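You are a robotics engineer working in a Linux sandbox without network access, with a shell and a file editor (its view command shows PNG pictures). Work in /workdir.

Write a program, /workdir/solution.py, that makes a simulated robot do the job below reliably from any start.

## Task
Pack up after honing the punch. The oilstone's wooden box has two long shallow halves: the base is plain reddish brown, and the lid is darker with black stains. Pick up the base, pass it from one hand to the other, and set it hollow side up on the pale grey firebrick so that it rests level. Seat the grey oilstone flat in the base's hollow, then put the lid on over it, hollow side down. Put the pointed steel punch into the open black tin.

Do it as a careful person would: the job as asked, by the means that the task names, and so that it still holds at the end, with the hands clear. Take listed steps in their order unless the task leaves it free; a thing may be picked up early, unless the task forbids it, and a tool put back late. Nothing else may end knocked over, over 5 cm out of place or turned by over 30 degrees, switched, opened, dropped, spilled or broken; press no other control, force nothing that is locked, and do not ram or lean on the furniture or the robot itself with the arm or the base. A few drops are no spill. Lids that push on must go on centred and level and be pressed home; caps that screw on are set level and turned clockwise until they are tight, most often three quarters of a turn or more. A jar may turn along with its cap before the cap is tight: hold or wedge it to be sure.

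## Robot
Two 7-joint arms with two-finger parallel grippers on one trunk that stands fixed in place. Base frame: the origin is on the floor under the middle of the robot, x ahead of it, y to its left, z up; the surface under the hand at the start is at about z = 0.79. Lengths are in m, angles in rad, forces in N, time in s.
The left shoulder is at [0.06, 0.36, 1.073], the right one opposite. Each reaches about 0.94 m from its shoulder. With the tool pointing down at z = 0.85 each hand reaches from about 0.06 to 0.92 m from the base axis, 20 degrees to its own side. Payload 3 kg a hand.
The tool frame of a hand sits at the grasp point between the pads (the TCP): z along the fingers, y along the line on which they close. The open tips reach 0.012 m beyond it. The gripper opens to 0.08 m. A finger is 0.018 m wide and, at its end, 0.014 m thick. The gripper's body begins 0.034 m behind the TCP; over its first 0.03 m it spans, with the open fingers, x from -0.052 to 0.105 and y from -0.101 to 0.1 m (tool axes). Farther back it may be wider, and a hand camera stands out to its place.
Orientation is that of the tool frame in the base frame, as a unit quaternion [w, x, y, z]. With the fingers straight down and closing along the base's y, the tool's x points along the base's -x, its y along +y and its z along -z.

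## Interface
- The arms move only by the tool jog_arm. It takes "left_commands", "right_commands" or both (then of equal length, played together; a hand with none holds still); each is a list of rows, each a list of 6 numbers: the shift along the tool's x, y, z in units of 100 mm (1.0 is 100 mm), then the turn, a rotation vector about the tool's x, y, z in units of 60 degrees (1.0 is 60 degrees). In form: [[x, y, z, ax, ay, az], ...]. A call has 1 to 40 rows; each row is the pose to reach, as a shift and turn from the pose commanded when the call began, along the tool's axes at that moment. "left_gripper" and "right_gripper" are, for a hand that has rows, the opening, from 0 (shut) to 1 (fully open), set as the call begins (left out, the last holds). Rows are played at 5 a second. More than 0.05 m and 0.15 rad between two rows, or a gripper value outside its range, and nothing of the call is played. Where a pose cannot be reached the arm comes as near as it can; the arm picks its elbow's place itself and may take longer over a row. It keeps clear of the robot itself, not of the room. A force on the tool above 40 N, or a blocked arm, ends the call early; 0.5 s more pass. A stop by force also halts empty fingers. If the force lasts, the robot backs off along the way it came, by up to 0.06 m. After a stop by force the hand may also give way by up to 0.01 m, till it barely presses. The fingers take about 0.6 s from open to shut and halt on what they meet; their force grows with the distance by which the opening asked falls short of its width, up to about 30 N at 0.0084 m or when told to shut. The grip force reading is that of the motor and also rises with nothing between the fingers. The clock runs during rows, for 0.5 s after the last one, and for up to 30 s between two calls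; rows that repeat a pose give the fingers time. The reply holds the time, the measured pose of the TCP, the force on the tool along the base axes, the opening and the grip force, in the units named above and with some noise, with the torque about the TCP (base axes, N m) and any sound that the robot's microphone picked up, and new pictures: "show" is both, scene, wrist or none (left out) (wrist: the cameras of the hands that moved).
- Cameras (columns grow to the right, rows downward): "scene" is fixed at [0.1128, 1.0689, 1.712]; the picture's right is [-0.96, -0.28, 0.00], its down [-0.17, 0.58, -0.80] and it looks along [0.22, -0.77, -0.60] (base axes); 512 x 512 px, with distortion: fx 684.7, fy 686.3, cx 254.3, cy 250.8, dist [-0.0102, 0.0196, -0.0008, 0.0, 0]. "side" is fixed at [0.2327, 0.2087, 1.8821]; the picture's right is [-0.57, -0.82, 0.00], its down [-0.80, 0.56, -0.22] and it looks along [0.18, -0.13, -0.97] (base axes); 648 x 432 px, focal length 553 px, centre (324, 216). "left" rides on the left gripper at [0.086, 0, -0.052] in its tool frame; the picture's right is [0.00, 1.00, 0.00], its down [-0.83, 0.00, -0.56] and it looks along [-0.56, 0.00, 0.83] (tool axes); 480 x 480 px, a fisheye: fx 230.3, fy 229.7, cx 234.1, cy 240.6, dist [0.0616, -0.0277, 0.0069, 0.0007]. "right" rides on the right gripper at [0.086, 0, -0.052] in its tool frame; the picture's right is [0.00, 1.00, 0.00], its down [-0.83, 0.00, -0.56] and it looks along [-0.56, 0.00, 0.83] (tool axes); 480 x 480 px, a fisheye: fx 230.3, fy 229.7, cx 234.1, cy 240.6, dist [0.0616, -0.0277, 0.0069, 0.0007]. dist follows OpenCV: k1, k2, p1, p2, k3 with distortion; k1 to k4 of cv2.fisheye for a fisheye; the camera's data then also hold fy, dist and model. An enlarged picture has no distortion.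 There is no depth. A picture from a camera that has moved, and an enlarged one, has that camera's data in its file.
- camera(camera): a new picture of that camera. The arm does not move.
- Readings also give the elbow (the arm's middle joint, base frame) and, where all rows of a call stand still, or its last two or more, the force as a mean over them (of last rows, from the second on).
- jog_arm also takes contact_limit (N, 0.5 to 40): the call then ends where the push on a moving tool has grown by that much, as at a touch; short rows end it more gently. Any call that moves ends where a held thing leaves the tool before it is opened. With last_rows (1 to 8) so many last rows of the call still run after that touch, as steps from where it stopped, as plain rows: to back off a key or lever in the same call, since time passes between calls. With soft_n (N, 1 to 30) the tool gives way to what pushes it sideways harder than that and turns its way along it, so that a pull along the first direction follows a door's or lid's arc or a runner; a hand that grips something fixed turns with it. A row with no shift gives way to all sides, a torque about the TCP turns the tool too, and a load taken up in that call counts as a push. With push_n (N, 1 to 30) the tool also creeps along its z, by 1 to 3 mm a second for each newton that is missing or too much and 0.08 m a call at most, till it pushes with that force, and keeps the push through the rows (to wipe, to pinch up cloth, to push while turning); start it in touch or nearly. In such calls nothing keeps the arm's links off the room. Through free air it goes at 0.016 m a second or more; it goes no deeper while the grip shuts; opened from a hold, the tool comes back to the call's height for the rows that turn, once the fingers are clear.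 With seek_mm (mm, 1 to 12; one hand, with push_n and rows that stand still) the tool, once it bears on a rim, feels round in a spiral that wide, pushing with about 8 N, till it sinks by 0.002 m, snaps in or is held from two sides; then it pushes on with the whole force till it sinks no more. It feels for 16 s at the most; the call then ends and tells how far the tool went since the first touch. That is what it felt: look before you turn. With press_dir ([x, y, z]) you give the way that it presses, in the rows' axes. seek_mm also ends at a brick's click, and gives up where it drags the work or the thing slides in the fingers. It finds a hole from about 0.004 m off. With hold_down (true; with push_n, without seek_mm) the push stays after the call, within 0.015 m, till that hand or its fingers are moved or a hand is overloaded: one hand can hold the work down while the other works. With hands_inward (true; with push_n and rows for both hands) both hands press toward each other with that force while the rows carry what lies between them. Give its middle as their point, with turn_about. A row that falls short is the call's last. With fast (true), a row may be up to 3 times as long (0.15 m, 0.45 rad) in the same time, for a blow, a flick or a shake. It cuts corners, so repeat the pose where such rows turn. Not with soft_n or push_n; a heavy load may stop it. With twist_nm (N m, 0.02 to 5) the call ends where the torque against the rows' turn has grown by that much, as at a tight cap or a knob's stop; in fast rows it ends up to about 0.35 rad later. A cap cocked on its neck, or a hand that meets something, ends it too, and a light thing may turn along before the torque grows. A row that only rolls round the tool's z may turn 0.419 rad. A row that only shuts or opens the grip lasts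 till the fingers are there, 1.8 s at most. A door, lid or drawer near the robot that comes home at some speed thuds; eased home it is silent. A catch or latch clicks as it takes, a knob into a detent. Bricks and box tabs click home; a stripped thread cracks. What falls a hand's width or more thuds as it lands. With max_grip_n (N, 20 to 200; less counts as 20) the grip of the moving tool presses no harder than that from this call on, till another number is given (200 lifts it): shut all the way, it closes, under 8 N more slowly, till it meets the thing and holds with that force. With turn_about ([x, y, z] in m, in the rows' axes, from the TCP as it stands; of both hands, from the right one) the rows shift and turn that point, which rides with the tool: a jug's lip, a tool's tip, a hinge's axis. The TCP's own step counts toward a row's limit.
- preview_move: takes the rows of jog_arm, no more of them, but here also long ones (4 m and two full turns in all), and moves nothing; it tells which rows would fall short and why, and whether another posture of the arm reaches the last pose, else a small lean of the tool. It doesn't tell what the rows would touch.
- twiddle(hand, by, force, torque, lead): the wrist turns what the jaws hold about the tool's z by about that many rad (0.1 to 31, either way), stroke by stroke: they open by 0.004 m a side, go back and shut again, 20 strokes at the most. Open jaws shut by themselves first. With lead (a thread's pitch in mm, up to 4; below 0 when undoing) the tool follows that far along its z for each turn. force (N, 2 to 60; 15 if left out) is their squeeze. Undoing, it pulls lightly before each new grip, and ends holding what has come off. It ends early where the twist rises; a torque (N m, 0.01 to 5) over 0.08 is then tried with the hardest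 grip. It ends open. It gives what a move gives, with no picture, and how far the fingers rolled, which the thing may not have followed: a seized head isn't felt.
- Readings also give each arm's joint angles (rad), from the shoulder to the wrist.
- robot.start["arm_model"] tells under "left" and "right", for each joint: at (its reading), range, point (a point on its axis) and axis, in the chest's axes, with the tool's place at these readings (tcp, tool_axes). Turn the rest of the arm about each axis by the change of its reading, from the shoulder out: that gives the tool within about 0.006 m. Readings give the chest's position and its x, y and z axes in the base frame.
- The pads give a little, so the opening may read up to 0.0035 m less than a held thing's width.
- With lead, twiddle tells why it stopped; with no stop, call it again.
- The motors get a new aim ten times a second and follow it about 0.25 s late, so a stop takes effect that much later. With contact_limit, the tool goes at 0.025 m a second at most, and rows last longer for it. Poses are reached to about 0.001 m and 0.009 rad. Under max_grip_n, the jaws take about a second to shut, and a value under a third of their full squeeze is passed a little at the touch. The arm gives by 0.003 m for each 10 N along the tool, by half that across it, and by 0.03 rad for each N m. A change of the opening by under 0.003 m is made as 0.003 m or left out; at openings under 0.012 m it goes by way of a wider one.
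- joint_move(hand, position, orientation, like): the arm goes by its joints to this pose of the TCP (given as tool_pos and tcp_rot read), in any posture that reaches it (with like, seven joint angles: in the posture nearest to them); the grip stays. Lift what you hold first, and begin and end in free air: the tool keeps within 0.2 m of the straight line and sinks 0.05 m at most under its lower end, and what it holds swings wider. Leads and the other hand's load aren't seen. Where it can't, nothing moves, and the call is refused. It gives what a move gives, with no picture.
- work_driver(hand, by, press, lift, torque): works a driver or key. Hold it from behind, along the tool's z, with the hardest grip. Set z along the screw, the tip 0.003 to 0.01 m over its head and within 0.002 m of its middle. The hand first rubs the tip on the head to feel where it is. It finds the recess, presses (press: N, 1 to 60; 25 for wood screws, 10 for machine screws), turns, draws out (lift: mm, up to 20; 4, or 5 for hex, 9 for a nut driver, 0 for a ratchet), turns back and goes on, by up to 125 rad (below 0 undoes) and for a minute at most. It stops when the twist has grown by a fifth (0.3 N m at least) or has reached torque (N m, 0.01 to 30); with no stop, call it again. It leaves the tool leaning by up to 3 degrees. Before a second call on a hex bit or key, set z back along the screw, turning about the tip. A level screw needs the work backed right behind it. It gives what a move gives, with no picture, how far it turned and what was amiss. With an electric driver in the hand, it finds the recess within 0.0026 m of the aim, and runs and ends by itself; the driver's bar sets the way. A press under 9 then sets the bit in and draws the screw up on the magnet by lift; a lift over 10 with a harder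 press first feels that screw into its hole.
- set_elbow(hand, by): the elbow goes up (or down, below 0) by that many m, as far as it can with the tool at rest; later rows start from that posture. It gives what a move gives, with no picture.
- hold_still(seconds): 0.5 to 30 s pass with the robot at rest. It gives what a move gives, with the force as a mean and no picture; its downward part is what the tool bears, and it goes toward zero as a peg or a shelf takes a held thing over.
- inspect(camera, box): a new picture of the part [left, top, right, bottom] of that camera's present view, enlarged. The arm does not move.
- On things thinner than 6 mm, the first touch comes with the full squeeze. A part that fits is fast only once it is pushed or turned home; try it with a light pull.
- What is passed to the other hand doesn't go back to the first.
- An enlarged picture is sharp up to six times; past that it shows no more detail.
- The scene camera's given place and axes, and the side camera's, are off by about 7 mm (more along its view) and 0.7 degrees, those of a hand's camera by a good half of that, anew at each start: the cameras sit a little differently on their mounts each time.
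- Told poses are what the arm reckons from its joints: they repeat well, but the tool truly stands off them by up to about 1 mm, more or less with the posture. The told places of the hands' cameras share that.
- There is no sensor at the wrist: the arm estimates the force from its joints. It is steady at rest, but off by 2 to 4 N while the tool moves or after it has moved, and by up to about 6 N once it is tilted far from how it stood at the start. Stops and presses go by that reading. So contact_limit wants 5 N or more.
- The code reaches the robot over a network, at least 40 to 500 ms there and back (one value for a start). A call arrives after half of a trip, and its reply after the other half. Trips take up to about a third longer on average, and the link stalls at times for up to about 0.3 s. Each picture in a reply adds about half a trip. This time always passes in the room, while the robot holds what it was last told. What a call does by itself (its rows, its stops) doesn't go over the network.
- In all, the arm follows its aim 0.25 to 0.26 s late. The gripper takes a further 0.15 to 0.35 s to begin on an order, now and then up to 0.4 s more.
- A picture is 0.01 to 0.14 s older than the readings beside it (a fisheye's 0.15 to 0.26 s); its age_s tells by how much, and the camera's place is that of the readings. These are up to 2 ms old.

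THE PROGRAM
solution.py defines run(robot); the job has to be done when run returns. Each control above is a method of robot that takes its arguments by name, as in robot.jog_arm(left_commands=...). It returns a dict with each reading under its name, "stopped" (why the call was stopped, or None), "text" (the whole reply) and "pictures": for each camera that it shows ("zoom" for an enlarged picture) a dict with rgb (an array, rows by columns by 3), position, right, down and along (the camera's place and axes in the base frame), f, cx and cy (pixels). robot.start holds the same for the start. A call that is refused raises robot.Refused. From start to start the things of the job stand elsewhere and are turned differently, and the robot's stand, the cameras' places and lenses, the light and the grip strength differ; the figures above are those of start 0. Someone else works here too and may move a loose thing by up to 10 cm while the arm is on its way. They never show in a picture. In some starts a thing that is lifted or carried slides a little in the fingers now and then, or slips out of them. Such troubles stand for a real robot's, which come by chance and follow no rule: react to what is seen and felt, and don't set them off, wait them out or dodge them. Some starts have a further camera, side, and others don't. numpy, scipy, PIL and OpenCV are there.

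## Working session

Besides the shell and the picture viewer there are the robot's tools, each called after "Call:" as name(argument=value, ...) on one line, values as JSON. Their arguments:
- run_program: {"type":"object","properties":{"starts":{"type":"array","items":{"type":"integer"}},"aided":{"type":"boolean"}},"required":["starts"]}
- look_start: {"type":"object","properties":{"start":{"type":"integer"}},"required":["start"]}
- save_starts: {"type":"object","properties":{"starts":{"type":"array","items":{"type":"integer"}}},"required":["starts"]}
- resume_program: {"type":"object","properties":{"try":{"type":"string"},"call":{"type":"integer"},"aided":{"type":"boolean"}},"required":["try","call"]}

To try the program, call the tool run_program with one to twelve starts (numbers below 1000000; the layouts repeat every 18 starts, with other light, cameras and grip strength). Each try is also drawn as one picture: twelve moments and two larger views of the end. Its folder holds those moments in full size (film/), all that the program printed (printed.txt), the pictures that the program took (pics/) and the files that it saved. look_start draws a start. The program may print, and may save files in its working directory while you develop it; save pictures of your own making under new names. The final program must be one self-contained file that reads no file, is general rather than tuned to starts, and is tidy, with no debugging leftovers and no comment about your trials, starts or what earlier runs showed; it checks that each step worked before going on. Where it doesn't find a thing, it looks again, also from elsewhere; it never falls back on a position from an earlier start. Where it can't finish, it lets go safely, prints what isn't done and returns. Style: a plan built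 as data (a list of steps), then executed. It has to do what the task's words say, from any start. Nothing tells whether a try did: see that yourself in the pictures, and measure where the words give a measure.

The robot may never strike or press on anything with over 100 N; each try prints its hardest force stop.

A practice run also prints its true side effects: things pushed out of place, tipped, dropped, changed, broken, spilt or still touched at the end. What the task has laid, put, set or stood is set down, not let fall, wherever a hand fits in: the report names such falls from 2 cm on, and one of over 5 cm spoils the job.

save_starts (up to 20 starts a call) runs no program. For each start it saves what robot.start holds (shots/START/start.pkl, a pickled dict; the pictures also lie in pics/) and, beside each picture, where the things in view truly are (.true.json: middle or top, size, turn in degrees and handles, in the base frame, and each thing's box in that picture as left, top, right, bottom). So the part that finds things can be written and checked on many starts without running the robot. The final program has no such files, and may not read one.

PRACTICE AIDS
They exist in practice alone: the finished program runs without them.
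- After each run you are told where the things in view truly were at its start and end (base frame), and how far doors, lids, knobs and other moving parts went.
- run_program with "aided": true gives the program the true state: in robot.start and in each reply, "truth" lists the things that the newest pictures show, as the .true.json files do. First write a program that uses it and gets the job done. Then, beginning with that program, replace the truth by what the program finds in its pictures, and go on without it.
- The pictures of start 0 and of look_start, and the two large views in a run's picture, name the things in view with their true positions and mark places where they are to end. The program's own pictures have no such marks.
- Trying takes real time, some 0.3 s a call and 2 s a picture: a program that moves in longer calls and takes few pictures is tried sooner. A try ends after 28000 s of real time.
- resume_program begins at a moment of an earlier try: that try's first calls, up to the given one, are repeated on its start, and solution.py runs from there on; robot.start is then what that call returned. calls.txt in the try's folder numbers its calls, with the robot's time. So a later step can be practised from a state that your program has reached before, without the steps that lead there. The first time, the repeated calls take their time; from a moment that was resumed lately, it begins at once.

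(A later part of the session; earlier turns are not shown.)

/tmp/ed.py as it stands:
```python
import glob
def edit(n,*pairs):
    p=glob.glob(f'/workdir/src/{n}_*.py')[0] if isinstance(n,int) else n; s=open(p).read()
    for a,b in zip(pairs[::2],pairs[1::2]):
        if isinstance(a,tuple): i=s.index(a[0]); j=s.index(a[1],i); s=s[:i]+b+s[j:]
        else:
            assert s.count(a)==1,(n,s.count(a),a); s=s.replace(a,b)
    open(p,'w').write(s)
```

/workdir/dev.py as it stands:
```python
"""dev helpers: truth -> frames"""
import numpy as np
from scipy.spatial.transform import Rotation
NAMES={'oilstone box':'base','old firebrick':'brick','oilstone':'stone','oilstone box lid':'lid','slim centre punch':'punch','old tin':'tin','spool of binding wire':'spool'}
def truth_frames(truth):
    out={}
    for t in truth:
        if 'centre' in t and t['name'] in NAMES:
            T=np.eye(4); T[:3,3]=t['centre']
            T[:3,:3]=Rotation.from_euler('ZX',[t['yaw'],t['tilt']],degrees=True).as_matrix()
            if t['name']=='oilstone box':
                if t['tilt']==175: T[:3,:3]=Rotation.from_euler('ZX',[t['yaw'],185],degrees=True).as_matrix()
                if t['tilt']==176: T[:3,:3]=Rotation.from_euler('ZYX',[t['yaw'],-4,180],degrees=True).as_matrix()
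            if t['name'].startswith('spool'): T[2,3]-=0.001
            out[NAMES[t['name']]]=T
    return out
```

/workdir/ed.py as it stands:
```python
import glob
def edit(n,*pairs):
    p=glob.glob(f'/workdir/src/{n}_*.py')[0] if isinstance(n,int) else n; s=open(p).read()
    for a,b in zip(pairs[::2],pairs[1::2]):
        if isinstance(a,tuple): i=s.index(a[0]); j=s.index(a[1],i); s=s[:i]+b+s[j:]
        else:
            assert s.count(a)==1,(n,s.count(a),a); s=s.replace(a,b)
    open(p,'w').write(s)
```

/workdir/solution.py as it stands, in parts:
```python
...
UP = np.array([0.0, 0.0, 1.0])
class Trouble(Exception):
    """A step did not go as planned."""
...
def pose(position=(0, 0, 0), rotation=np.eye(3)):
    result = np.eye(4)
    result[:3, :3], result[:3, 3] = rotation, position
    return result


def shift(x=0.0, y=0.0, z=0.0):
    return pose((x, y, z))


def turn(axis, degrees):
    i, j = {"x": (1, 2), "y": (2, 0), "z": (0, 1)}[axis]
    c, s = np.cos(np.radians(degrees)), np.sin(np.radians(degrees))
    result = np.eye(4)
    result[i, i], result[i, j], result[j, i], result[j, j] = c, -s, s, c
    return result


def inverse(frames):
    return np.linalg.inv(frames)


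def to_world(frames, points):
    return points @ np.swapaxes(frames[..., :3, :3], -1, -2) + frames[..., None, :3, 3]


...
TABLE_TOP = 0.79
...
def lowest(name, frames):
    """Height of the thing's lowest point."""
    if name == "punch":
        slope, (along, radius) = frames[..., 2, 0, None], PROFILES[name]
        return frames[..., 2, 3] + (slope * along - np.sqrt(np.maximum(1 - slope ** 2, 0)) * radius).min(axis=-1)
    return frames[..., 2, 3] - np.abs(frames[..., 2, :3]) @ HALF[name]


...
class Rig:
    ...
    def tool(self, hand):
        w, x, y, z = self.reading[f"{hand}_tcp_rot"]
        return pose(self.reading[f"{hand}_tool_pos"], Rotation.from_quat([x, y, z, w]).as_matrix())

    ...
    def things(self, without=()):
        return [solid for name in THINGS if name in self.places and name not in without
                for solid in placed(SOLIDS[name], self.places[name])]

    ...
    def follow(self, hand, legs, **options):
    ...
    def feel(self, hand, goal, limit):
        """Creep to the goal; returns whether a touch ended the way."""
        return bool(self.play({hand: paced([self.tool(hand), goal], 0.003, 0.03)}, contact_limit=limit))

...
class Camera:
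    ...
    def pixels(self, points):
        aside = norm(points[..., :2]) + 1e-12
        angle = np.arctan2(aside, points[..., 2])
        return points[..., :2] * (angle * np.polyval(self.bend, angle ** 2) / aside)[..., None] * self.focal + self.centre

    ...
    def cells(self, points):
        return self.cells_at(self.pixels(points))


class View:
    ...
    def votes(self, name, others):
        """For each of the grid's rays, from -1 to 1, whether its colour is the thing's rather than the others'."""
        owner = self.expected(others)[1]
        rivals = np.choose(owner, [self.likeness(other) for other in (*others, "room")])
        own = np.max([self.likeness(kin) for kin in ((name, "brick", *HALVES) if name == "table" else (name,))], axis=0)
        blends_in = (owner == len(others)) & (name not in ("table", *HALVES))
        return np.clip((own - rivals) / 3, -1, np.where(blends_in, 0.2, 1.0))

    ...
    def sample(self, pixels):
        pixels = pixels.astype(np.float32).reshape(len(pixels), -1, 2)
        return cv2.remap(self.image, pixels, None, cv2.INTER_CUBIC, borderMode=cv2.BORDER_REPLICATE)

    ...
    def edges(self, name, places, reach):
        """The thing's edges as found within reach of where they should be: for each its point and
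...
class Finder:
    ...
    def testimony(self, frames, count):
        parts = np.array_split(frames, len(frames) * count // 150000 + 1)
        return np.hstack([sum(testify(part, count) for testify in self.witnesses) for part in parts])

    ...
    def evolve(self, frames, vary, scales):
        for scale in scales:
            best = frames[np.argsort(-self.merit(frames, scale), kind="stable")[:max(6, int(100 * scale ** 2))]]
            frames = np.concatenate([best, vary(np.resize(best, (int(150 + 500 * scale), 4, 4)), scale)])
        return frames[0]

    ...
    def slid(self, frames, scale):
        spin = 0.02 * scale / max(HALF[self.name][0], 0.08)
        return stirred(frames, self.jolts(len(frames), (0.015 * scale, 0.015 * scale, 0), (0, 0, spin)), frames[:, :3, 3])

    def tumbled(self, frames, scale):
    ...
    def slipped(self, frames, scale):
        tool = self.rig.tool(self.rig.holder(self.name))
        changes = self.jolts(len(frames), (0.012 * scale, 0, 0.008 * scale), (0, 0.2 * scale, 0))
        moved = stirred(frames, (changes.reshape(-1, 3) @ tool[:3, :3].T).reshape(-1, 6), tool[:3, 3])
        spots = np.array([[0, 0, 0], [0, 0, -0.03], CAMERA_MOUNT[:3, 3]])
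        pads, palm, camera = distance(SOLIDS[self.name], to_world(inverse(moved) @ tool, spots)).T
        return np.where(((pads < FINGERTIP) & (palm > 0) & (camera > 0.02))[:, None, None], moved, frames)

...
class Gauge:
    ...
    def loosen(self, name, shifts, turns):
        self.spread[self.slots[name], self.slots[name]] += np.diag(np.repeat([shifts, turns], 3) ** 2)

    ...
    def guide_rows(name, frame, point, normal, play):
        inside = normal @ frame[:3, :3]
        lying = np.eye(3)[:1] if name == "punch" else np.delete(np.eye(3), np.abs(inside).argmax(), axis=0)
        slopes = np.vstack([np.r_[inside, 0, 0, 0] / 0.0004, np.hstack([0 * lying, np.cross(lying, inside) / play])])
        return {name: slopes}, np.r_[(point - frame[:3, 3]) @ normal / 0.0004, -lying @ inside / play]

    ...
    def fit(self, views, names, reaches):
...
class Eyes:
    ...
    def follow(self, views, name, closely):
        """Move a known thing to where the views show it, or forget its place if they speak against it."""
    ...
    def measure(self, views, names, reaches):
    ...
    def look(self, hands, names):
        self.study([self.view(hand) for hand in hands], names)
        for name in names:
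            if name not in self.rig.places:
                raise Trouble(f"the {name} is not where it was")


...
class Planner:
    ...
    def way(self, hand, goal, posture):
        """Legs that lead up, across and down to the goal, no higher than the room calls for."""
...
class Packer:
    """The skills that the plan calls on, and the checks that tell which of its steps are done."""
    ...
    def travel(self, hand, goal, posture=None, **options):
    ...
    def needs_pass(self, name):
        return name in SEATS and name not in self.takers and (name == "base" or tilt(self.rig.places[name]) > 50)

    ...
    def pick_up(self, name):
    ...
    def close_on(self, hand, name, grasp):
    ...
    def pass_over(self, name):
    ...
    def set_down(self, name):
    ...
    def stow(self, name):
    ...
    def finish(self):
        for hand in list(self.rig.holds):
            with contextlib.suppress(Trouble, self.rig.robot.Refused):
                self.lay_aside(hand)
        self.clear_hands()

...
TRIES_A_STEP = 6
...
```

```bash
cd /workdir; cat build.sh; cat src/10_geometry.py src/15_shapes.py src/20_arm.py; sed -n 174,280p src/40_views.py
```

```text
cd /workdir; if [ "$1" = final ]; then cat src/*.py > solution.py; else (cat src/*.py; grep ^NAMES dev.py; cat recorder.py) > solution.py; fi; python3 -c "import solution"; rm -rf __pycache__
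"""Pack up after honing: box base onto the firebrick, oilstone in, lid on, punch into the tin."""
import collections
import contextlib
import functools
import itertools
from dataclasses import dataclass

import cv2
import numpy as np
from scipy import ndimage
from scipy.spatial.transform import Rotation

HANDS = ("left", "right")
OTHER = {"left": "right", "right": "left"}
SIDE = {"left": 1.0, "right": -1.0}
UP = np.array([0.0, 0.0, 1.0])


class Trouble(Exception):
    """A step did not go as planned."""


class NoWay(Trouble):
    """An arm cannot get to a pose."""


# ---------------------------------------------------------------- poses (4 x 4 matrices)

def pose(position=(0, 0, 0), rotation=np.eye(3)):
    result = np.eye(4)
    result[:3, :3], result[:3, 3] = rotation, position
    return result


def shift(x=0.0, y=0.0, z=0.0):
    return pose((x, y, z))


def turn(axis, degrees):
    i, j = {"x": (1, 2), "y": (2, 0), "z": (0, 1)}[axis]
    c, s = np.cos(np.radians(degrees)), np.sin(np.radians(degrees))
    result = np.eye(4)
    result[i, i], result[i, j], result[j, i], result[j, j] = c, -s, s, c
    return result


def inverse(frames):
    return np.linalg.inv(frames)


def to_world(frames, points):
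    return points @ np.swapaxes(frames[..., :3, :3], -1, -2) + frames[..., None, :3, 3]


def to_local(frame, points):
    return (points - frame[:3, 3]) @ frame[:3, :3]


def norm(vectors):
    return np.sqrt(np.einsum("...i,...i", vectors, vectors))


def unit(vectors):
    return vectors / np.maximum(norm(vectors), 1e-12)[..., None]


def rotation_vector(matrices):
    return Rotation.from_matrix(matrices[..., :3, :3]).as_rotvec()


def difference(a, b):
    """Distance and angle between two poses."""
    return norm(a[:3, 3] - b[:3, 3]), norm(rotation_vector(inverse(a) @ b))


def heading(frame):
    return np.degrees(np.arctan2(frame[1, 0], frame[0, 0]))


def tilt(frame):
    return np.degrees(np.arccos(np.clip(frame[2, 2], -1, 1)))


def nudged(frame, change):
    """The frame shifted by change[:3] and turned by change[3:], both in its own axes."""
    return frame @ pose(change[:3], Rotation.from_rotvec(change[3:]).as_matrix())


def change_between(a, b):
    relative = inverse(a) @ b
    return np.r_[relative[:3, 3], rotation_vector(relative)]


def line(a, b, step=0.015):
    """Evenly spaced poses that lead from a straight to b."""
    change = change_between(a, b)
    count = int(max(norm(change[:3]) / step, norm(change[3:]) / 0.1)) + 2
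    return np.array([nudged(a, change * part) for part in np.linspace(0, 1, count)])


def pointing_down(position, yaw=0.0, lean=0.0):
    """Tool pose with the fingers down; a lean of 34 degrees points the hand's camera down instead."""
    return pose(position) @ turn("z", yaw) @ turn("y", 180 + lean)


# ---------------------------------------------------------------- shapes

@dataclass
class Solid:
    """A box, a ball, or a rod or thin tube along its z, given by its half sizes."""
    frame: np.ndarray
    half: np.ndarray
    kind: str = "box"

    def at(self, frame):
        return Solid(frame @ self.frame, self.half, self.kind)

    def distance(self, points):
        local = np.abs(to_local(self.frame, points))
        if self.kind == "ball":
            return norm(local) - self.half[0]
        if self.kind == "box":
            beyond = local - self.half
        else:
            outward = norm(local[..., :2]) - self.half[0]
            if self.kind == "tube":
                outward = np.abs(outward + TIN_WALL / 2) - TIN_WALL / 2
            beyond = np.stack([outward, local[..., 2] - self.half[2]], axis=-1)
        return norm(np.maximum(beyond, 0)) + np.minimum(beyond.max(axis=-1), 0)

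    def hit(self, origin, rays, grow=0.0):
        """How far each unit ray from origin goes until it meets the solid."""
        start, half = to_local(self.frame, origin), self.half + grow
        result = np.full(len(rays), np.inf)
        ahead = np.maximum(rays @ (self.frame[:3, 3] - origin), 0)
        near = start @ start - ahead ** 2 < half @ half
        rays = rays[near] @ self.frame[:3, :3] + 1e-12
        first, second = (-half - start) / rays, (half - start) / rays
        enter, leave = np.minimum(first, second).max(axis=1), np.maximum(first, second).min(axis=1)
        if self.kind != "box":
            a, b = norm(rays[:, :2]) ** 2, rays[:, :2] @ start[:2]
            root = np.sqrt(np.maximum(b * b - a * (start[:2] @ start[:2] - half[0] ** 2), 0))
            enter, leave = np.maximum(enter, (-b - root) / a), np.minimum(leave, (-b + root) / a)
        result[near] = np.where((enter < leave) & (enter > 0), enter, np.inf)
        return result

    def skin(self, spacing):
        """Points that cover the surface, edges included."""
        ticks = [np.linspace(-1, 1, int(2 * h / spacing) + 2) for h in self.half]
        grid = np.stack(np.meshgrid(*ticks), axis=-1).reshape(-1, 3)
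        grid = grid[np.abs(grid).max(axis=1) > 0.999]
        if self.kind != "box":
            grid[:, :2] /= np.maximum(1, norm(grid[:, :2]))[:, None]
        return to_world(self.frame, grid * self.half)


def block(x, y, z):
    spans = np.array([x, y, z], float)
    return Solid(pose(spans.mean(axis=1)), np.abs(spans[:, 1] - spans[:, 0]) / 2)


def rod(radius, bottom, top, kind="rod"):
    return Solid(shift(z=(bottom + top) / 2), np.array([radius, radius, (top - bottom) / 2]), kind)


def distance(solids, points):
    result = np.full(points.shape[:-1], np.inf)
    for solid in solids:
        result = np.minimum(result, solid.distance(points))
    return result


def gaps(solids, frames, skin, ample=0.04):
    """The room, up to ample, between the solids and a body's skin in each of the frames."""
    result = np.full(len(frames), ample)
    middle = (skin.min(axis=0) + skin.max(axis=0)) / 2
    middles, extent = to_world(frames, middle[None])[:, 0], norm(skin - middle).max()
    for solid in solids:
        near = np.flatnonzero(solid.distance(middles) < extent + ample)
        for part in np.array_split(near, len(near) // 200 + 1):
            part = part[result[part] > -0.015]
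            if len(part):
                result[part] = np.minimum(result[part], solid.distance(to_world(frames[part], skin)).min(axis=1))
    return result


# Each thing's frame is in its middle, x along its length (the punch's point is at +x), and z is up
# when it lies as it should in the end.
HALF = {"table": np.array([0.2678, 0.37, 0.002]), "brick": np.array([0.115, 0.055, 0.032]),
        "base": np.array([0.1015, 0.033, 0.008]), "lid": np.array([0.1015, 0.033, 0.00875]),
        "stone": np.array([0.091, 0.0225, 0.009]), "tin": np.array([0.042, 0.042, 0.044]),
        "spool": np.array([0.034, 0.034, 0.07]), "punch": np.array([0.055, 0.0085, 0.0085])}
THINGS = ("brick", "base", "lid", "stone", "spool", "tin", "punch")
HALVES = ("base", "lid")
HOLLOW_SIDE = {"base": 1.0, "lid": -1.0}
TABLE_TOP = 0.79
BRICK_TOP = TABLE_TOP + 2 * HALF["brick"][2]
TIN_WALL = 0.003
# What bears each part of the box in the end, and how high the part's underside then is.
SEATS = {"base": ("brick", BRICK_TOP), "stone": ("base", BRICK_TOP + 0.006), "lid": ("stone", BRICK_TOP + 0.016)}
# The round things' radii at places along their axes.
PROFILES = {"punch": ((-0.055, -0.055, -0.040, -0.022, 0.0, 0.020, 0.035, 0.047, 0.055),
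                      (0.0, 0.0052, 0.0076, 0.009, 0.0093, 0.0089, 0.0073, 0.004, 0.0)),
            "tin": ((-0.044, 0.044, 0.044), (0.04, 0.041, 0.0)),
            "spool": ((-0.063, 0.063, 0.063, 0.07, 0.07), (0.02, 0.02, 0.034, 0.034, 0.0))}
SOLIDS = {name: [Solid(np.eye(4), HALF[name])] for name in ("table", "brick", "base", "lid", "stone")}
SOLIDS["tin"] = [rod(0.042, -0.044, 0.044, "tube")]
SOLIDS["spool"] = [rod(0.034, -0.07, -0.063), rod(0.020, -0.063, 0.073), rod(0.034, 0.063, 0.07)]
SOLIDS["punch"] = [rod(radius, a, b).at(turn("y", 90)) for radius, a, b in
                   ((0.0065, -0.055, -0.035), (0.009, -0.035, 0.037), (0.005, 0.037, 0.055))]
# In the table's frame, whose x points away from the robot: its top, the wall behind, the wall's
# rail and the lath that leans on the table's right end.
FURNITURE = [block((-0.9, 0.5), (-1.2, 1.2), (-0.3, 0.002)), block((0.328, 0.8), (-2, 2), (-0.3, 1.5)),
             block((0.275, 0.8), (-2, 2), (0.44, 0.57)), block((-0.1, -0.06), (-0.4, -0.358), (-0.3, 0.158))]

# In the tool's frame: the gripper's body, the block on its back, the camera with its stalk, the wrist.
HAND_BODY = [block((-0.021, 0.021), (-0.102, 0.102), (-0.112, -0.034)),
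             block((-0.052, -0.021), (-0.016, 0.016), (-0.084, -0.046)),
             block((-0.031, 0.031), (-0.045, 0.045), (-0.112, -0.075)),
             block((0.030, 0.082), (-0.006, 0.006), (-0.100, -0.070)),
             Solid(shift(0.094, 0, -0.066) @ turn("y", -34.2), np.full(3, 0.0135))]
WRIST_BALLS = np.array([[0, 0, -0.135, 0.05], [0, 0, -0.19, 0.052], [0, 0, -0.25, 0.056],
                        [0.045, 0.045, -0.128, 0.027], [0.045, -0.045, -0.128, 0.027],
                        [0, 0.08, -0.118, 0.02], [0, -0.08, -0.118, 0.02]])
CAMERA_MOUNT = shift(0.0863, 0, -0.0512) @ turn("y", -34.23) @ turn("z", 90)
FINGERTIP = 0.012
FULL_OPENING = 0.08
STRAIGHT_ELBOW = 0.62


def hand_solids(opening):
    fingers = []
    for side in (-1, 1):
        for width, inner, outer, z in ((0.009, 0.0, 0.0145, (-0.007, FINGERTIP)),
                                       (0.0100, 0.006, 0.021, (-0.018, -0.007)),
                                       (0.0105, 0.011, 0.0265, (-0.034, -0.018))):
            fingers.append(block((-width, width), side * (opening / 2 + np.array([inner, outer])), z))
    return fingers + HAND_BODY


@functools.cache
def hand_skin(opening):
    return np.vstack([solid.skin(0.005 if k < 6 else 0.013) for k, solid in enumerate(hand_solids(opening))])


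@functools.cache
def thing_skin(name):
    return np.vstack([solid.skin(0.009) for solid in SOLIDS[name]])


def placed(solids, frame):
    return [solid.at(frame) for solid in solids]


def lowest(name, frames):
    """Height of the thing's lowest point."""
    if name == "punch":
        slope, (along, radius) = frames[..., 2, 0, None], PROFILES[name]
        return frames[..., 2, 3] + (slope * along - np.sqrt(np.maximum(1 - slope ** 2, 0)) * radius).min(axis=-1)
    return frames[..., 2, 3] - np.abs(frames[..., 2, :3]) @ HALF[name]


def upper_side(frame):
    """The quarter turns about a thing's length that bring its z nearest to up."""
    return max((turn("x", 90 * k) for k in range(4)), key=lambda side: (frame @ side)[2, 2])


def laid_flat(name, frame, ground=TABLE_TOP):
    """The nearest frame in which the thing lies flat on the ground."""
    flat = pose(frame[:3, 3]) @ turn("z", heading(frame)) @ inverse(upper_side(frame))
    return shift(z=ground - 2 * HALF[name][2] * (name == "table") - lowest(name, flat)) @ flat


# ---------------------------------------------------------------- arm kinematics

class Arm:
    """Forward and inverse kinematics of one arm, for many postures at once."""

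    def __init__(self, start, hand):
        model = start["arm_model"][hand]
        chest = pose(start["chest position"], np.array(start["chest axes"]).T)
        self.side = SIDE[hand]
        self.zero = np.array(model["at"])
        self.low, self.high = np.array(model["range"]).T
        self.points = to_world(chest, np.array(model["point"]))
        self.axes = unit(np.array(model["axis"]) @ chest[:3, :3].T)
        axes = Rotation.from_matrix(np.array(model["tool_axes"]).T).as_matrix()
        self.tool = chest @ pose(model["tcp"], axes)
        self.skews = [np.cross(np.eye(3), axis) for axis in self.axes]
        self.easy = np.array([0.3, 0.0, 0.0, 2.0, 0.0, 1.2, (self.low[6] + self.high[6]) / 2])

    def forward(self, joints):
        """Tool poses, and a point on each joint's axis with that axis."""
        count = len(joints)
        frames = np.tile(np.eye(4), (count, 1, 1))
        link = frames.copy()
        points, axes = np.empty((count, 7, 3)), np.empty((count, 7, 3))
        for i, skew in enumerate(self.skews):
            points[:, i] = frames[:, :3, :3] @ self.points[i] + frames[:, :3, 3]
            axes[:, i] = frames[:, :3, :3] @ self.axes[i]
            angle = (joints[:, i] - self.zero[i])[:, None, None]
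            link[:, :3, :3] = np.eye(3) + np.sin(angle) * skew + (1 - np.cos(angle)) * (skew @ skew)
            link[:, :3, 3] = self.points[i] - link[:, :3, :3] @ self.points[i]
            frames = frames @ link
        return frames @ self.tool, points, axes

    def solve(self, goals, seeds, rounds=40, relax=0.15):
        """Postures for the goals, found from the seeds, and whether each goal is met."""
        joints = np.broadcast_to(seeds, (len(goals), 7)).copy()
        for k in range(rounds + 1):
            tools, points, axes = self.forward(joints)
            error = np.hstack([goals[:, :3, 3] - tools[:, :3, 3],
                               0.3 * rotation_vector(goals[:, :3, :3] @ tools[:, :3, :3].transpose(0, 2, 1))])
            if k == rounds:
                return joints, norm(error) < 0.001
            columns = np.dstack([np.cross(axes, tools[:, None, :3, 3] - points), 0.3 * axes])
            jacobian = columns.transpose(0, 2, 1)
            wish = 2 * (np.clip(joints, self.low + 0.45, self.high - 0.45) - joints)
            wish[:, 2] -= joints[:, 2]
            wish *= relax if k < rounds - 8 else 0.0
            rest = error[..., None] - jacobian @ wish[..., None]
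            step = wish + (columns @ np.linalg.solve(jacobian @ columns + 4e-4 * np.eye(6), rest))[..., 0]
            step /= np.maximum(1.0, np.abs(step).max(axis=1, keepdims=True) / 0.4)
            joints = np.clip(joints + step, self.low + 0.05, self.high - 0.05)
            joints[:, 3] = np.maximum(joints[:, 3], STRAIGHT_ELBOW)

    def strain(self, joints):
        """How near postures come to joint limits, to a stretched arm and to a straight wrist."""
        room = np.minimum(joints - self.low, self.high - joints)
        limits = (np.maximum(0, 1 - room / 0.45) ** 2).sum(axis=1)
        stretched = np.maximum(0, 1 - (joints[:, 3] - STRAIGHT_ELBOW) / 0.4) ** 2
        wrist = np.maximum(0, 1 - joints[:, 5] / 0.5) ** 2
        return limits + stretched + wrist + 0.2 * joints[:, 2] ** 2 + 0.03 * joints[:, 4] ** 2

    def postures(self, goals):
        """The easiest posture for each goal and its strain, which is infinite out of reach."""
        goals = np.asarray(goals)
        seeds = np.tile(self.easy, (2, len(goals), 1))
        seeds[0, :, 6] -= 1.5
        seeds[1, :, 6] += 1.5
        joints, met = self.solve(np.concatenate([goals, goals]), seeds.reshape(-1, 7))
        strain = np.where(met, self.strain(joints), np.inf).reshape(2, -1)
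        best, each = strain.argmin(axis=0), np.arange(len(goals))
        return joints.reshape(2, -1, 7)[best, each], strain[best, each]

    def balls(self, joints):
        """Middles and radii of balls that cover the arm from the shoulder to the flange."""
        tools, points, axes = self.forward(joints)
        shoulder, elbow, wrist, aside = points[:, 0], points[:, 3], points[:, 4], -self.side * axes[:, 5]
        back = axes[:, 4] * np.sign(np.einsum("ni,ni->n", axes[:, 4], elbow - wrist))[:, None]
        cover = [(shoulder, 0.13), ((shoulder + points[:, 2]) / 2, 0.09), (elbow, 0.12),
                 (wrist + 0.32 * back, 0.07), (wrist + 0.23 * back + 0.015 * aside, 0.07),
                 (wrist + 0.15 * back + 0.07 * aside, 0.045), (wrist + 0.08 * back + 0.085 * aside, 0.045),
                 (wrist + 0.07 * aside, 0.06), (wrist, 0.06)]
        middles = np.stack([middle for middle, _ in cover], axis=1)
        radii = np.array([radius for _, radius in cover])
        return np.hstack([middles, to_world(tools, WRIST_BALLS[:, :3])]), np.r_[radii, WRIST_BALLS[:, 3]]


    def witness(self, name, others):
        """A function that tells, for frames of a thing, how many pixels speak for it less those that
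        speak against it, how many would show it, and how many it would cover in all."""
        depth, votes = np.minimum(self.expected(others)[0] + 0.003, self.limb_depth), self.votes(name, others)
        to_eye, pixels = inverse(self.eye), self.camera.focal.prod()

        def testify(frames, count):
            (points, normals), frames = facets(name, count), to_eye @ frames
            eyes = -np.einsum("nji,nj->ni", frames[:, :3, :3], frames[:, :3, 3])
            facing = eyes @ normals.T - np.einsum("ni,ni->n", points, normals)
            which, front = np.nonzero(facing > 0)
            points = to_world(frames, points)[which, front]
            away, cells = norm(points), self.camera.cells(points)
            cover = pixels * facing[which, front] / np.hypot(away, 0.015) ** 3
            shown = cover * (away < depth[cells])
            return np.array([np.bincount(which, weights, len(frames)) for weights in (shown * votes[cells], shown, cover)])
        return testify

    def border(self, frames, others, width):
        """For frames of the table, the share of its outline across which the colour changes."""
        middles, _, outs, _ = wires("table")
        inner, outer = (self.camera.cells(to_world(inverse(self.eye) @ frames, (middles + side * outs * [1, 1, 0])[::5]))
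                        for side in (-width, width))
        change = np.minimum(1, norm((self.colours[inner] - self.colours[outer]) / [0.3, 0.15, 0.1]))
        clear = self.unhidden("table", others)
        return np.where(np.minimum(clear[inner], clear[outer]) > 2, change, 0.5).mean(axis=1)

    def sample(self, pixels):
        pixels = pixels.astype(np.float32).reshape(len(pixels), -1, 2)
        return cv2.remap(self.image, pixels, None, cv2.INTER_CUBIC, borderMode=cv2.BORDER_REPLICATE)

    def unhidden(self, name, places):
        """Depths along the grid's rays up to which nothing hides, or nearly hides, a thing."""
        others = {other: frame for other, frame in places.items() if other not in (name, "table")}
        depth = np.minimum(self.expected(others)[0] + 0.004, self.limb_depth)
        return ndimage.minimum_filter(depth.reshape(self.camera.size[::-1] // COARSE), 3).ravel()

    def edges(self, name, places, reach):
        """The thing's edges as found within reach of where they should be: for each its point and
        normal in the thing's frame, the ray that shows it, its contrast and its weight."""
        frame, clear = places[name], self.unhidden(name, places)
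        seen_as, camera = inverse(self.eye) @ frame, self.camera
        points, alongs, normals, skyline = outline(name, inverse(seen_as)[:3, 3])
        spots = to_world(seen_as, points)
        grounded = (to_world(frame, points)[:, 2] < frame[2, 3] - 0.3 * HALF[name][2]) & (name != "punch")
        keep = (norm(spots) * 0.98 < clear[camera.cells(spots)]) & (skyline | ~grounded)
        if not keep.any():
            return None
        points, alongs, normals, spots = points[keep], alongs[keep], normals[keep], spots[keep]
        pixels = camera.pixels(spots)
        along = unit(camera.pixels(to_world(seen_as, points + 1e-4 * alongs)) - pixels)
        across = along[:, ::-1] * [1, -1]
        across[np.einsum("ni,ni->n", across, camera.pixels(to_world(seen_as, points + 1e-4 * normals)) - pixels) < 0] *= -1
        leeway = np.clip(reach * camera.focal[0] / norm(spots), 1.0, 12.0)[:, None]
        steps = np.arange(-2 * leeway.max() - 1, 2 * leeway.max() + 1.1, 0.5)
        lines = pixels[:, None] + steps[:, None] * across[:, None]
        profile = sum(self.sample(lines + aside * along[:, None]) for aside in (-2, -1, 0, 1, 2))
        level = ndimage.uniform_filter1d(profile, 13, axis=1)
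        change = 0.3 * np.maximum(profile - level, 0) if name == "tin" else np.gradient(profile, axis=1)
        slope = norm(change @ COLOUR_AXES.T * [1, 1.3, 1.3])
        peaks = (slope[:, 1:-1] >= slope[:, :-2]) & (slope[:, 1:-1] > slope[:, 2:])
        contrast = norm(change / level @ COLOUR_AXES.T * [1, 1.3, 1.3])[:, 1:-1] * peaks
        if name in HALVES:
            votes = self.votes(name, {other: frame for other, frame in places.items() if other != name})
            inside, outside = (votes[camera.cells_at(lines[:, 1:-1] + side * across[:, None])] for side in (-2.5, 4))
            contrast *= np.where(skyline[keep, None], np.clip(1 + inside, 0.4, 1) * np.clip(1 - outside, 0.08, 1), 1)
        best, each = (np.sqrt(contrast) * np.exp(-0.5 * (steps[1:-1] / leeway) ** 2)).argmax(axis=1), np.arange(len(spots))
        before, top, after = (slope[each, best + k] for k in range(3))
        offset = steps[best + 1] + 0.25 * np.clip((before - after) / (before - 2 * top + after - 1e-9), -1, 1)
        weights = np.where(skyline & ~grounded, 1.0, 0.25)[keep]
        return points, normals, camera.rays(pixels + offset[:, None] * across), contrast[each, best], weights

    def hollowness(self, name, places):
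        """How unevenly the broad face that a box half turns to the camera is lit across its width,
        and how many pixels show that; these count as negative if it should be the closed face."""
        seen_as, clear = inverse(self.eye) @ places[name], self.unhidden(name, places)
        eye = inverse(seen_as)[:3, 3]
        y, x = np.meshgrid(np.linspace(-0.029, 0.029, 30), np.linspace(-0.08, 0.08, 33))
        spots = to_world(seen_as, np.dstack([x, y, 0 * x + np.sign(eye[2]) * HALF[name][2]]))
        spots = spots[(norm(spots) < clear[self.camera.cells(spots)]).all(axis=1)]
        if len(spots) < 8:
            return 0.0, 0.0
        light = np.median(np.log(self.sample(self.camera.pixels(spots)).mean(axis=-1)), axis=0)
        cover = self.camera.focal.prod() * 3e-4 * (abs(eye[2]) - HALF[name][2]) / norm(spots[:, 15]) ** 3
        return (np.std(light - np.polyval(np.polyfit(y[0], light, 2), y[0])),
                cover.sum() * np.sign(eye[2]) * HOLLOW_SIDE[name])

    def streak_in_tin(self, tin):
        """How much the brightest narrow streak inside the tin outshines what is on either side of it."""
        angles, rings = np.radians(np.arange(0, 360, 5)), []
        for radius, height in ((0.012, 0.005), (0.018, 0.015), (0.024, 0.025)):
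            ring = np.column_stack([radius * np.cos(angles), radius * np.sin(angles), height + 0 * angles])
            rings.append(np.log(self.sample(self.camera.pixels(to_world(inverse(self.eye) @ tin, ring))).mean(axis=(1, 2))))
        light = np.mean(rings, axis=0)
        return (light - np.maximum(np.roll(light, 10), np.roll(light, -10))).max()

    def gleam(self, places):
        """How much brighter the punch is at the end that should be its ground point; near views count more."""
        seen_as = inverse(self.eye) @ places["punch"]
        spots = to_world(seen_as, np.outer((1, -1), np.linspace(0.022, 0.046, 9))[..., None] * [1, 0, 0])
        if (norm(spots) > self.unhidden("punch", places)[self.camera.cells(spots)]).any():
            return 0.0
        point, butt = np.log(self.sample(self.camera.pixels(spots)).mean(axis=(1, 2)))
        return (point - butt) / norm(seen_as[:3, 3])
```

```bash
cd /workdir; python - <<'E'
from ed import edit
edit(10,'''"""Pack up after honing: box base onto the firebrick, oilstone in, lid on, punch into the tin."""
''','''"""Pack up after honing: box base onto the firebrick, oilstone in, lid on, punch into the tin.

The things are found and followed in the pictures of the hands' cameras, by their colours and edges.
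Grasps and ways are chosen by reach and clearance. The plan, at the end of the file, is a list of
steps, each with the check that tells whether it is done.
"""
''',
'''    """An arm cannot get to a pose."""
''','''    """An arm cannot get to a pose."""
''')
edit(30,'''def paced(path''','''class Places(dict):
    """The frames of the things that have been found."""

    def __missing__(self, name):
        raise Trouble(f"the {name}'s place is not known")


def paced(path''','self.places = {}','self.places = Places()',
'''    def things(self, without=()):
''','''    def things(self, without=()):
        """The solids of the things whose places are known."""
''',
'''    def follow(self, hand, legs, **options):
''','''    def follow(self, hand, legs, **options):
        """Take a hand along the legs of a way, more slowly with a load or near the table."""
''')
edit(40,'''        points = out * np.interp(u * areas[-1], areas, radius)[:, None] + np.interp(u * areas[-1], areas, along)[:, None] * UP
''','''        reach, height = (np.interp(u * areas[-1], areas, values)[:, None] for values in (radius, along))
        points = reach * out + height * UP
''',
'''            return np.array([np.bincount(which, weights, len(frames)) for weights in (shown * votes[cells], shown, cover)])
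''','''            return np.array([np.bincount(which, part, len(frames)) for part in (shown * votes[cells], shown, cover)])
''',
'''        inner, outer = (self.camera.cells(to_world(inverse(self.eye) @ frames, (middles + side * outs * [1, 1, 0])[::5]))
''','''        seen_as = inverse(self.eye) @ frames
        inner, outer = (self.camera.cells(to_world(seen_as, (middles + side * outs * [1, 1, 0])[::5]))
''',
'''        across = along[:, ::-1] * [1, -1]
        across[np.einsum("ni,ni->n", across, camera.pixels(to_world(seen_as, points + 1e-4 * normals)) - pixels) < 0] *= -1
''','''        outward = camera.pixels(to_world(seen_as, points + 1e-4 * normals)) - pixels
        across = along[:, ::-1] * [1, -1]
        across[np.einsum("ni,ni->n", across, outward) < 0] *= -1
''',
'''        best, each = (np.sqrt(contrast) * np.exp(-0.5 * (steps[1:-1] / leeway) ** 2)).argmax(axis=1), np.arange(len(spots))
''','''        best = (np.sqrt(contrast) * np.exp(-0.5 * (steps[1:-1] / leeway) ** 2)).argmax(axis=1)
        each = np.arange(len(spots))
''',
'''            rings.append(np.log(self.sample(self.camera.pixels(to_world(inverse(self.eye) @ tin, ring))).mean(axis=(1, 2))))
''','''            pixels = self.camera.pixels(to_world(inverse(self.eye) @ tin, ring))
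            rings.append(np.log(self.sample(pixels).mean(axis=(1, 2))))
''')
edit(45,'''    def testimony(self, frames, count):
''','''    def testimony(self, frames, count):
        """What all views together say of the frames, from so many points on the thing."""
''','''    def evolve(self, frames, vary, scales):
''','''    def evolve(self, frames, vary, scales):
        """The best frame that comes of keeping the good ones and varying them, at each of the scales in turn."""
''','''    def slid(self, frames, scale):
''','''    def slid(self, frames, scale):
        """The frames slid and turned at random on what bears them."""
''','''    def tumbled(self, frames, scale):
''','''    def tumbled(self, frames, scale):
        """The frames tilted at random, and let down to the table where nothing else bears them."""
''','''    def slipped(self, frames, scale):
''','''    def slipped(self, frames, scale):
        """The frames slid and swung at random between the fingers."""
''','''    def loosen(self, name, shifts, turns):
''','''    def loosen(self, name, shifts, turns):
        """Allow that a thing has shifted and turned by about so much."""
''','''    def guide_rows(name, frame, point, normal, play):
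''','''    def guide_rows(name, frame, point, normal, play):
        """The linear equations that keep a thing in its plane."""
''','''rays, contrast, weights):
''','''rays, contrast, weights):
        """The linear equations that move a thing's edges to where a view shows them."""
''','''    def fit(self, views, names, reaches):
''','''    def fit(self, views, names, reaches):
        """Refine the named things' frames and the mounts, seeking the edges within each of the reaches in turn."""
''','''    def measure(self, views, names, reaches):
''','''    def measure(self, views, names, reaches):
        """Refine the places of the named things, and how the held ones sit in the fingers."""
''','''    def look(self, hands, names):
''','''    def look(self, hands, names):
        """Study new pictures of the hands' cameras, which have to show the named things."""
''')
edit(60,'''        rig.feel(hand, shift(z=-0.008) @ goal, 5)
''','''        self.touch_down(hand, 5)
''','''        name = rig.holds[hand].name
        rig.feel(hand, shift(z=TABLE_TOP - 0.005 - lowest(name, rig.places[name])) @ rig.tool(hand), 7)
''','''        self.touch_down(hand, 7)
''','''    def let_go(self, hand, way_out):
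''','''    def touch_down(self, hand, limit):
        """Lower what a hand holds until something bears it."""
        rig, name = self.rig, self.rig.holds[hand].name
        rig.feel(hand, shift(z=TABLE_TOP - 0.005 - lowest(name, rig.places[name])) @ rig.tool(hand), limit)

    def let_go(self, hand, way_out):
''','''    def travel(self, hand, goal, posture=None, **options):
''','''    def travel(self, hand, goal, posture=None, **options):
        """Take a hand to a pose by a free way."""
''','''    def needs_pass(self, name):
''','''    def needs_pass(self, name):
        """Whether a thing has yet to change hands: the base must, and so must a part that has to be turned over."""
''','''    def pick_up(self, name):
''','''    def pick_up(self, name):
        """Lift a thing with the hand and grasp that suit what comes next."""
''','''    def close_on(self, hand, name, grasp):
''','''    def close_on(self, hand, name, grasp):
        """Shut the fingers, and check by their opening that they hold the thing."""
''','''    def pass_over(self, name):
''','''    def pass_over(self, name):
        """Hand a thing to the other hand, which takes it from the side that is to face up."""
''','''    def set_down(self, name):
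''','''    def set_down(self, name):
        """Line a held part up over its seat, lower it to the touch, and let go once it is seen to sit there."""
''','''    def stow(self, name):
''','''    def stow(self, name):
        """Stand the held punch on the tin's floor, let go, and look whether it has stayed there."""
''','''    def finish(self):
''','''    def finish(self):
        """Set down whatever is still held, and take the hands away."""
''','''class Step:
''','''class Step:
    """A skill to use on a thing, and the check that tells whether that is done."""
''','TRIES_A_STEP = 6','TRIES_A_STEP = 8',
'''    packer, failures = Packer(robot), collections.Counter()''','''    packer, tries = Packer(robot), collections.Counter()''',
'''        if failures[step] == TRIES_A_STEP:
            break
''','''        tries[step] += 1
        if tries[step] > TRIES_A_STEP:
            break
''','''            failures[step] += 1
''','')
E
sh build.sh final; awk 'length>120{print FILENAME":"FNR": "$0}' src/*.py; python -m pyflakes solution.py; python -m pycodestyle --max-line-length=120 solution.py | grep -v E501 | head
```

```text
src/40_views.py:111:         return points[..., :2] * (angle * np.polyval(self.bend, angle ** 2) / aside)[..., None] * self.focal + self.centre
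src/45_eyes.py:60:         return stirred(frames, self.jolts(len(frames), (0.015 * scale, 0.015 * scale, 0), (0, 0, spin)), frames[:, :3, 3])
src/45_eyes.py:180:             edges = [(view, found) for view in views if (found := view.edges(name, self.rig.places | {name: frame}, reach))]
src/45_eyes.py:190:             support += weights @ (np.clip(contrast / 0.025 - 0.3, 0, 1) * np.exp(-(misses / np.hypot(pixel, 0.001)) ** 2))
src/45_eyes.py:318:         for name in sorted(set(rig.places) - {"table"}, key=lambda name: (not rig.holder(name), -rig.places[name][2, 3])):
src/50_planner.py:127:         spot = frame[:2, 3] + (name == "lid") * np.clip((self.rig.places.get("base", frame) - frame)[:2, 3] / 2, -0.0012, 0.0012)
src/50_planner.py:267:             prices.append(10 * away + 3 * (camera[:3, 2] @ frame[:3, 0]) ** 4 + 3 * (distance(screens, sight).min() < 0))
src/50_planner.py:269:         room = np.minimum(gaps(busy, np.array(tools), hand_skin(FULL_OPENING)[::3], 0.1), self.arm_room(hand, joints, busy))
src/50_planner.py:296:             ahead = np.concatenate([line(corners[1], corners[2], 0.01), line(corners[2], shift(z=0.17 - rise) @ corners[2])])
src/50_planner.py:299:             if cost < lowest_cost and self.rig.arms[hand].solve(np.array(corners[1:]), self.rig.joints(hand), 14)[1].all():
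src/50_planner.py:313:         for rise, draw, straight in itertools.product((0, 0.03, 0.06, 0.09, 0.12, 0.16, 0.22, 0.3), (0, 0.04, 0.12), (1, 0)):
src/50_planner.py:342:                 best, lowest_cost = [leg for leg in legs if max(difference(leg[0], leg[-1])) > 0.001 or leg is across], cost
src/60_job.py:92:             return lambda hand, grasp: planner.matches(takings(OTHER[hand]), grasp.frame, grasp.opening).min(initial=np.inf)
src/60_job.py:215:                 aimed, goal = goal, min((seat @ shift(*probe) @ inverse(hold.frame) for seat in self.planner.seats(name)),
src/60_job.py:311:         off = min((change_between(seat, frame) for seat in self.planner.seats(name)), key=lambda change: norm(change[3:]))
python3.13: No module named pyflakes
python3.13: No module named pycodestyle
```

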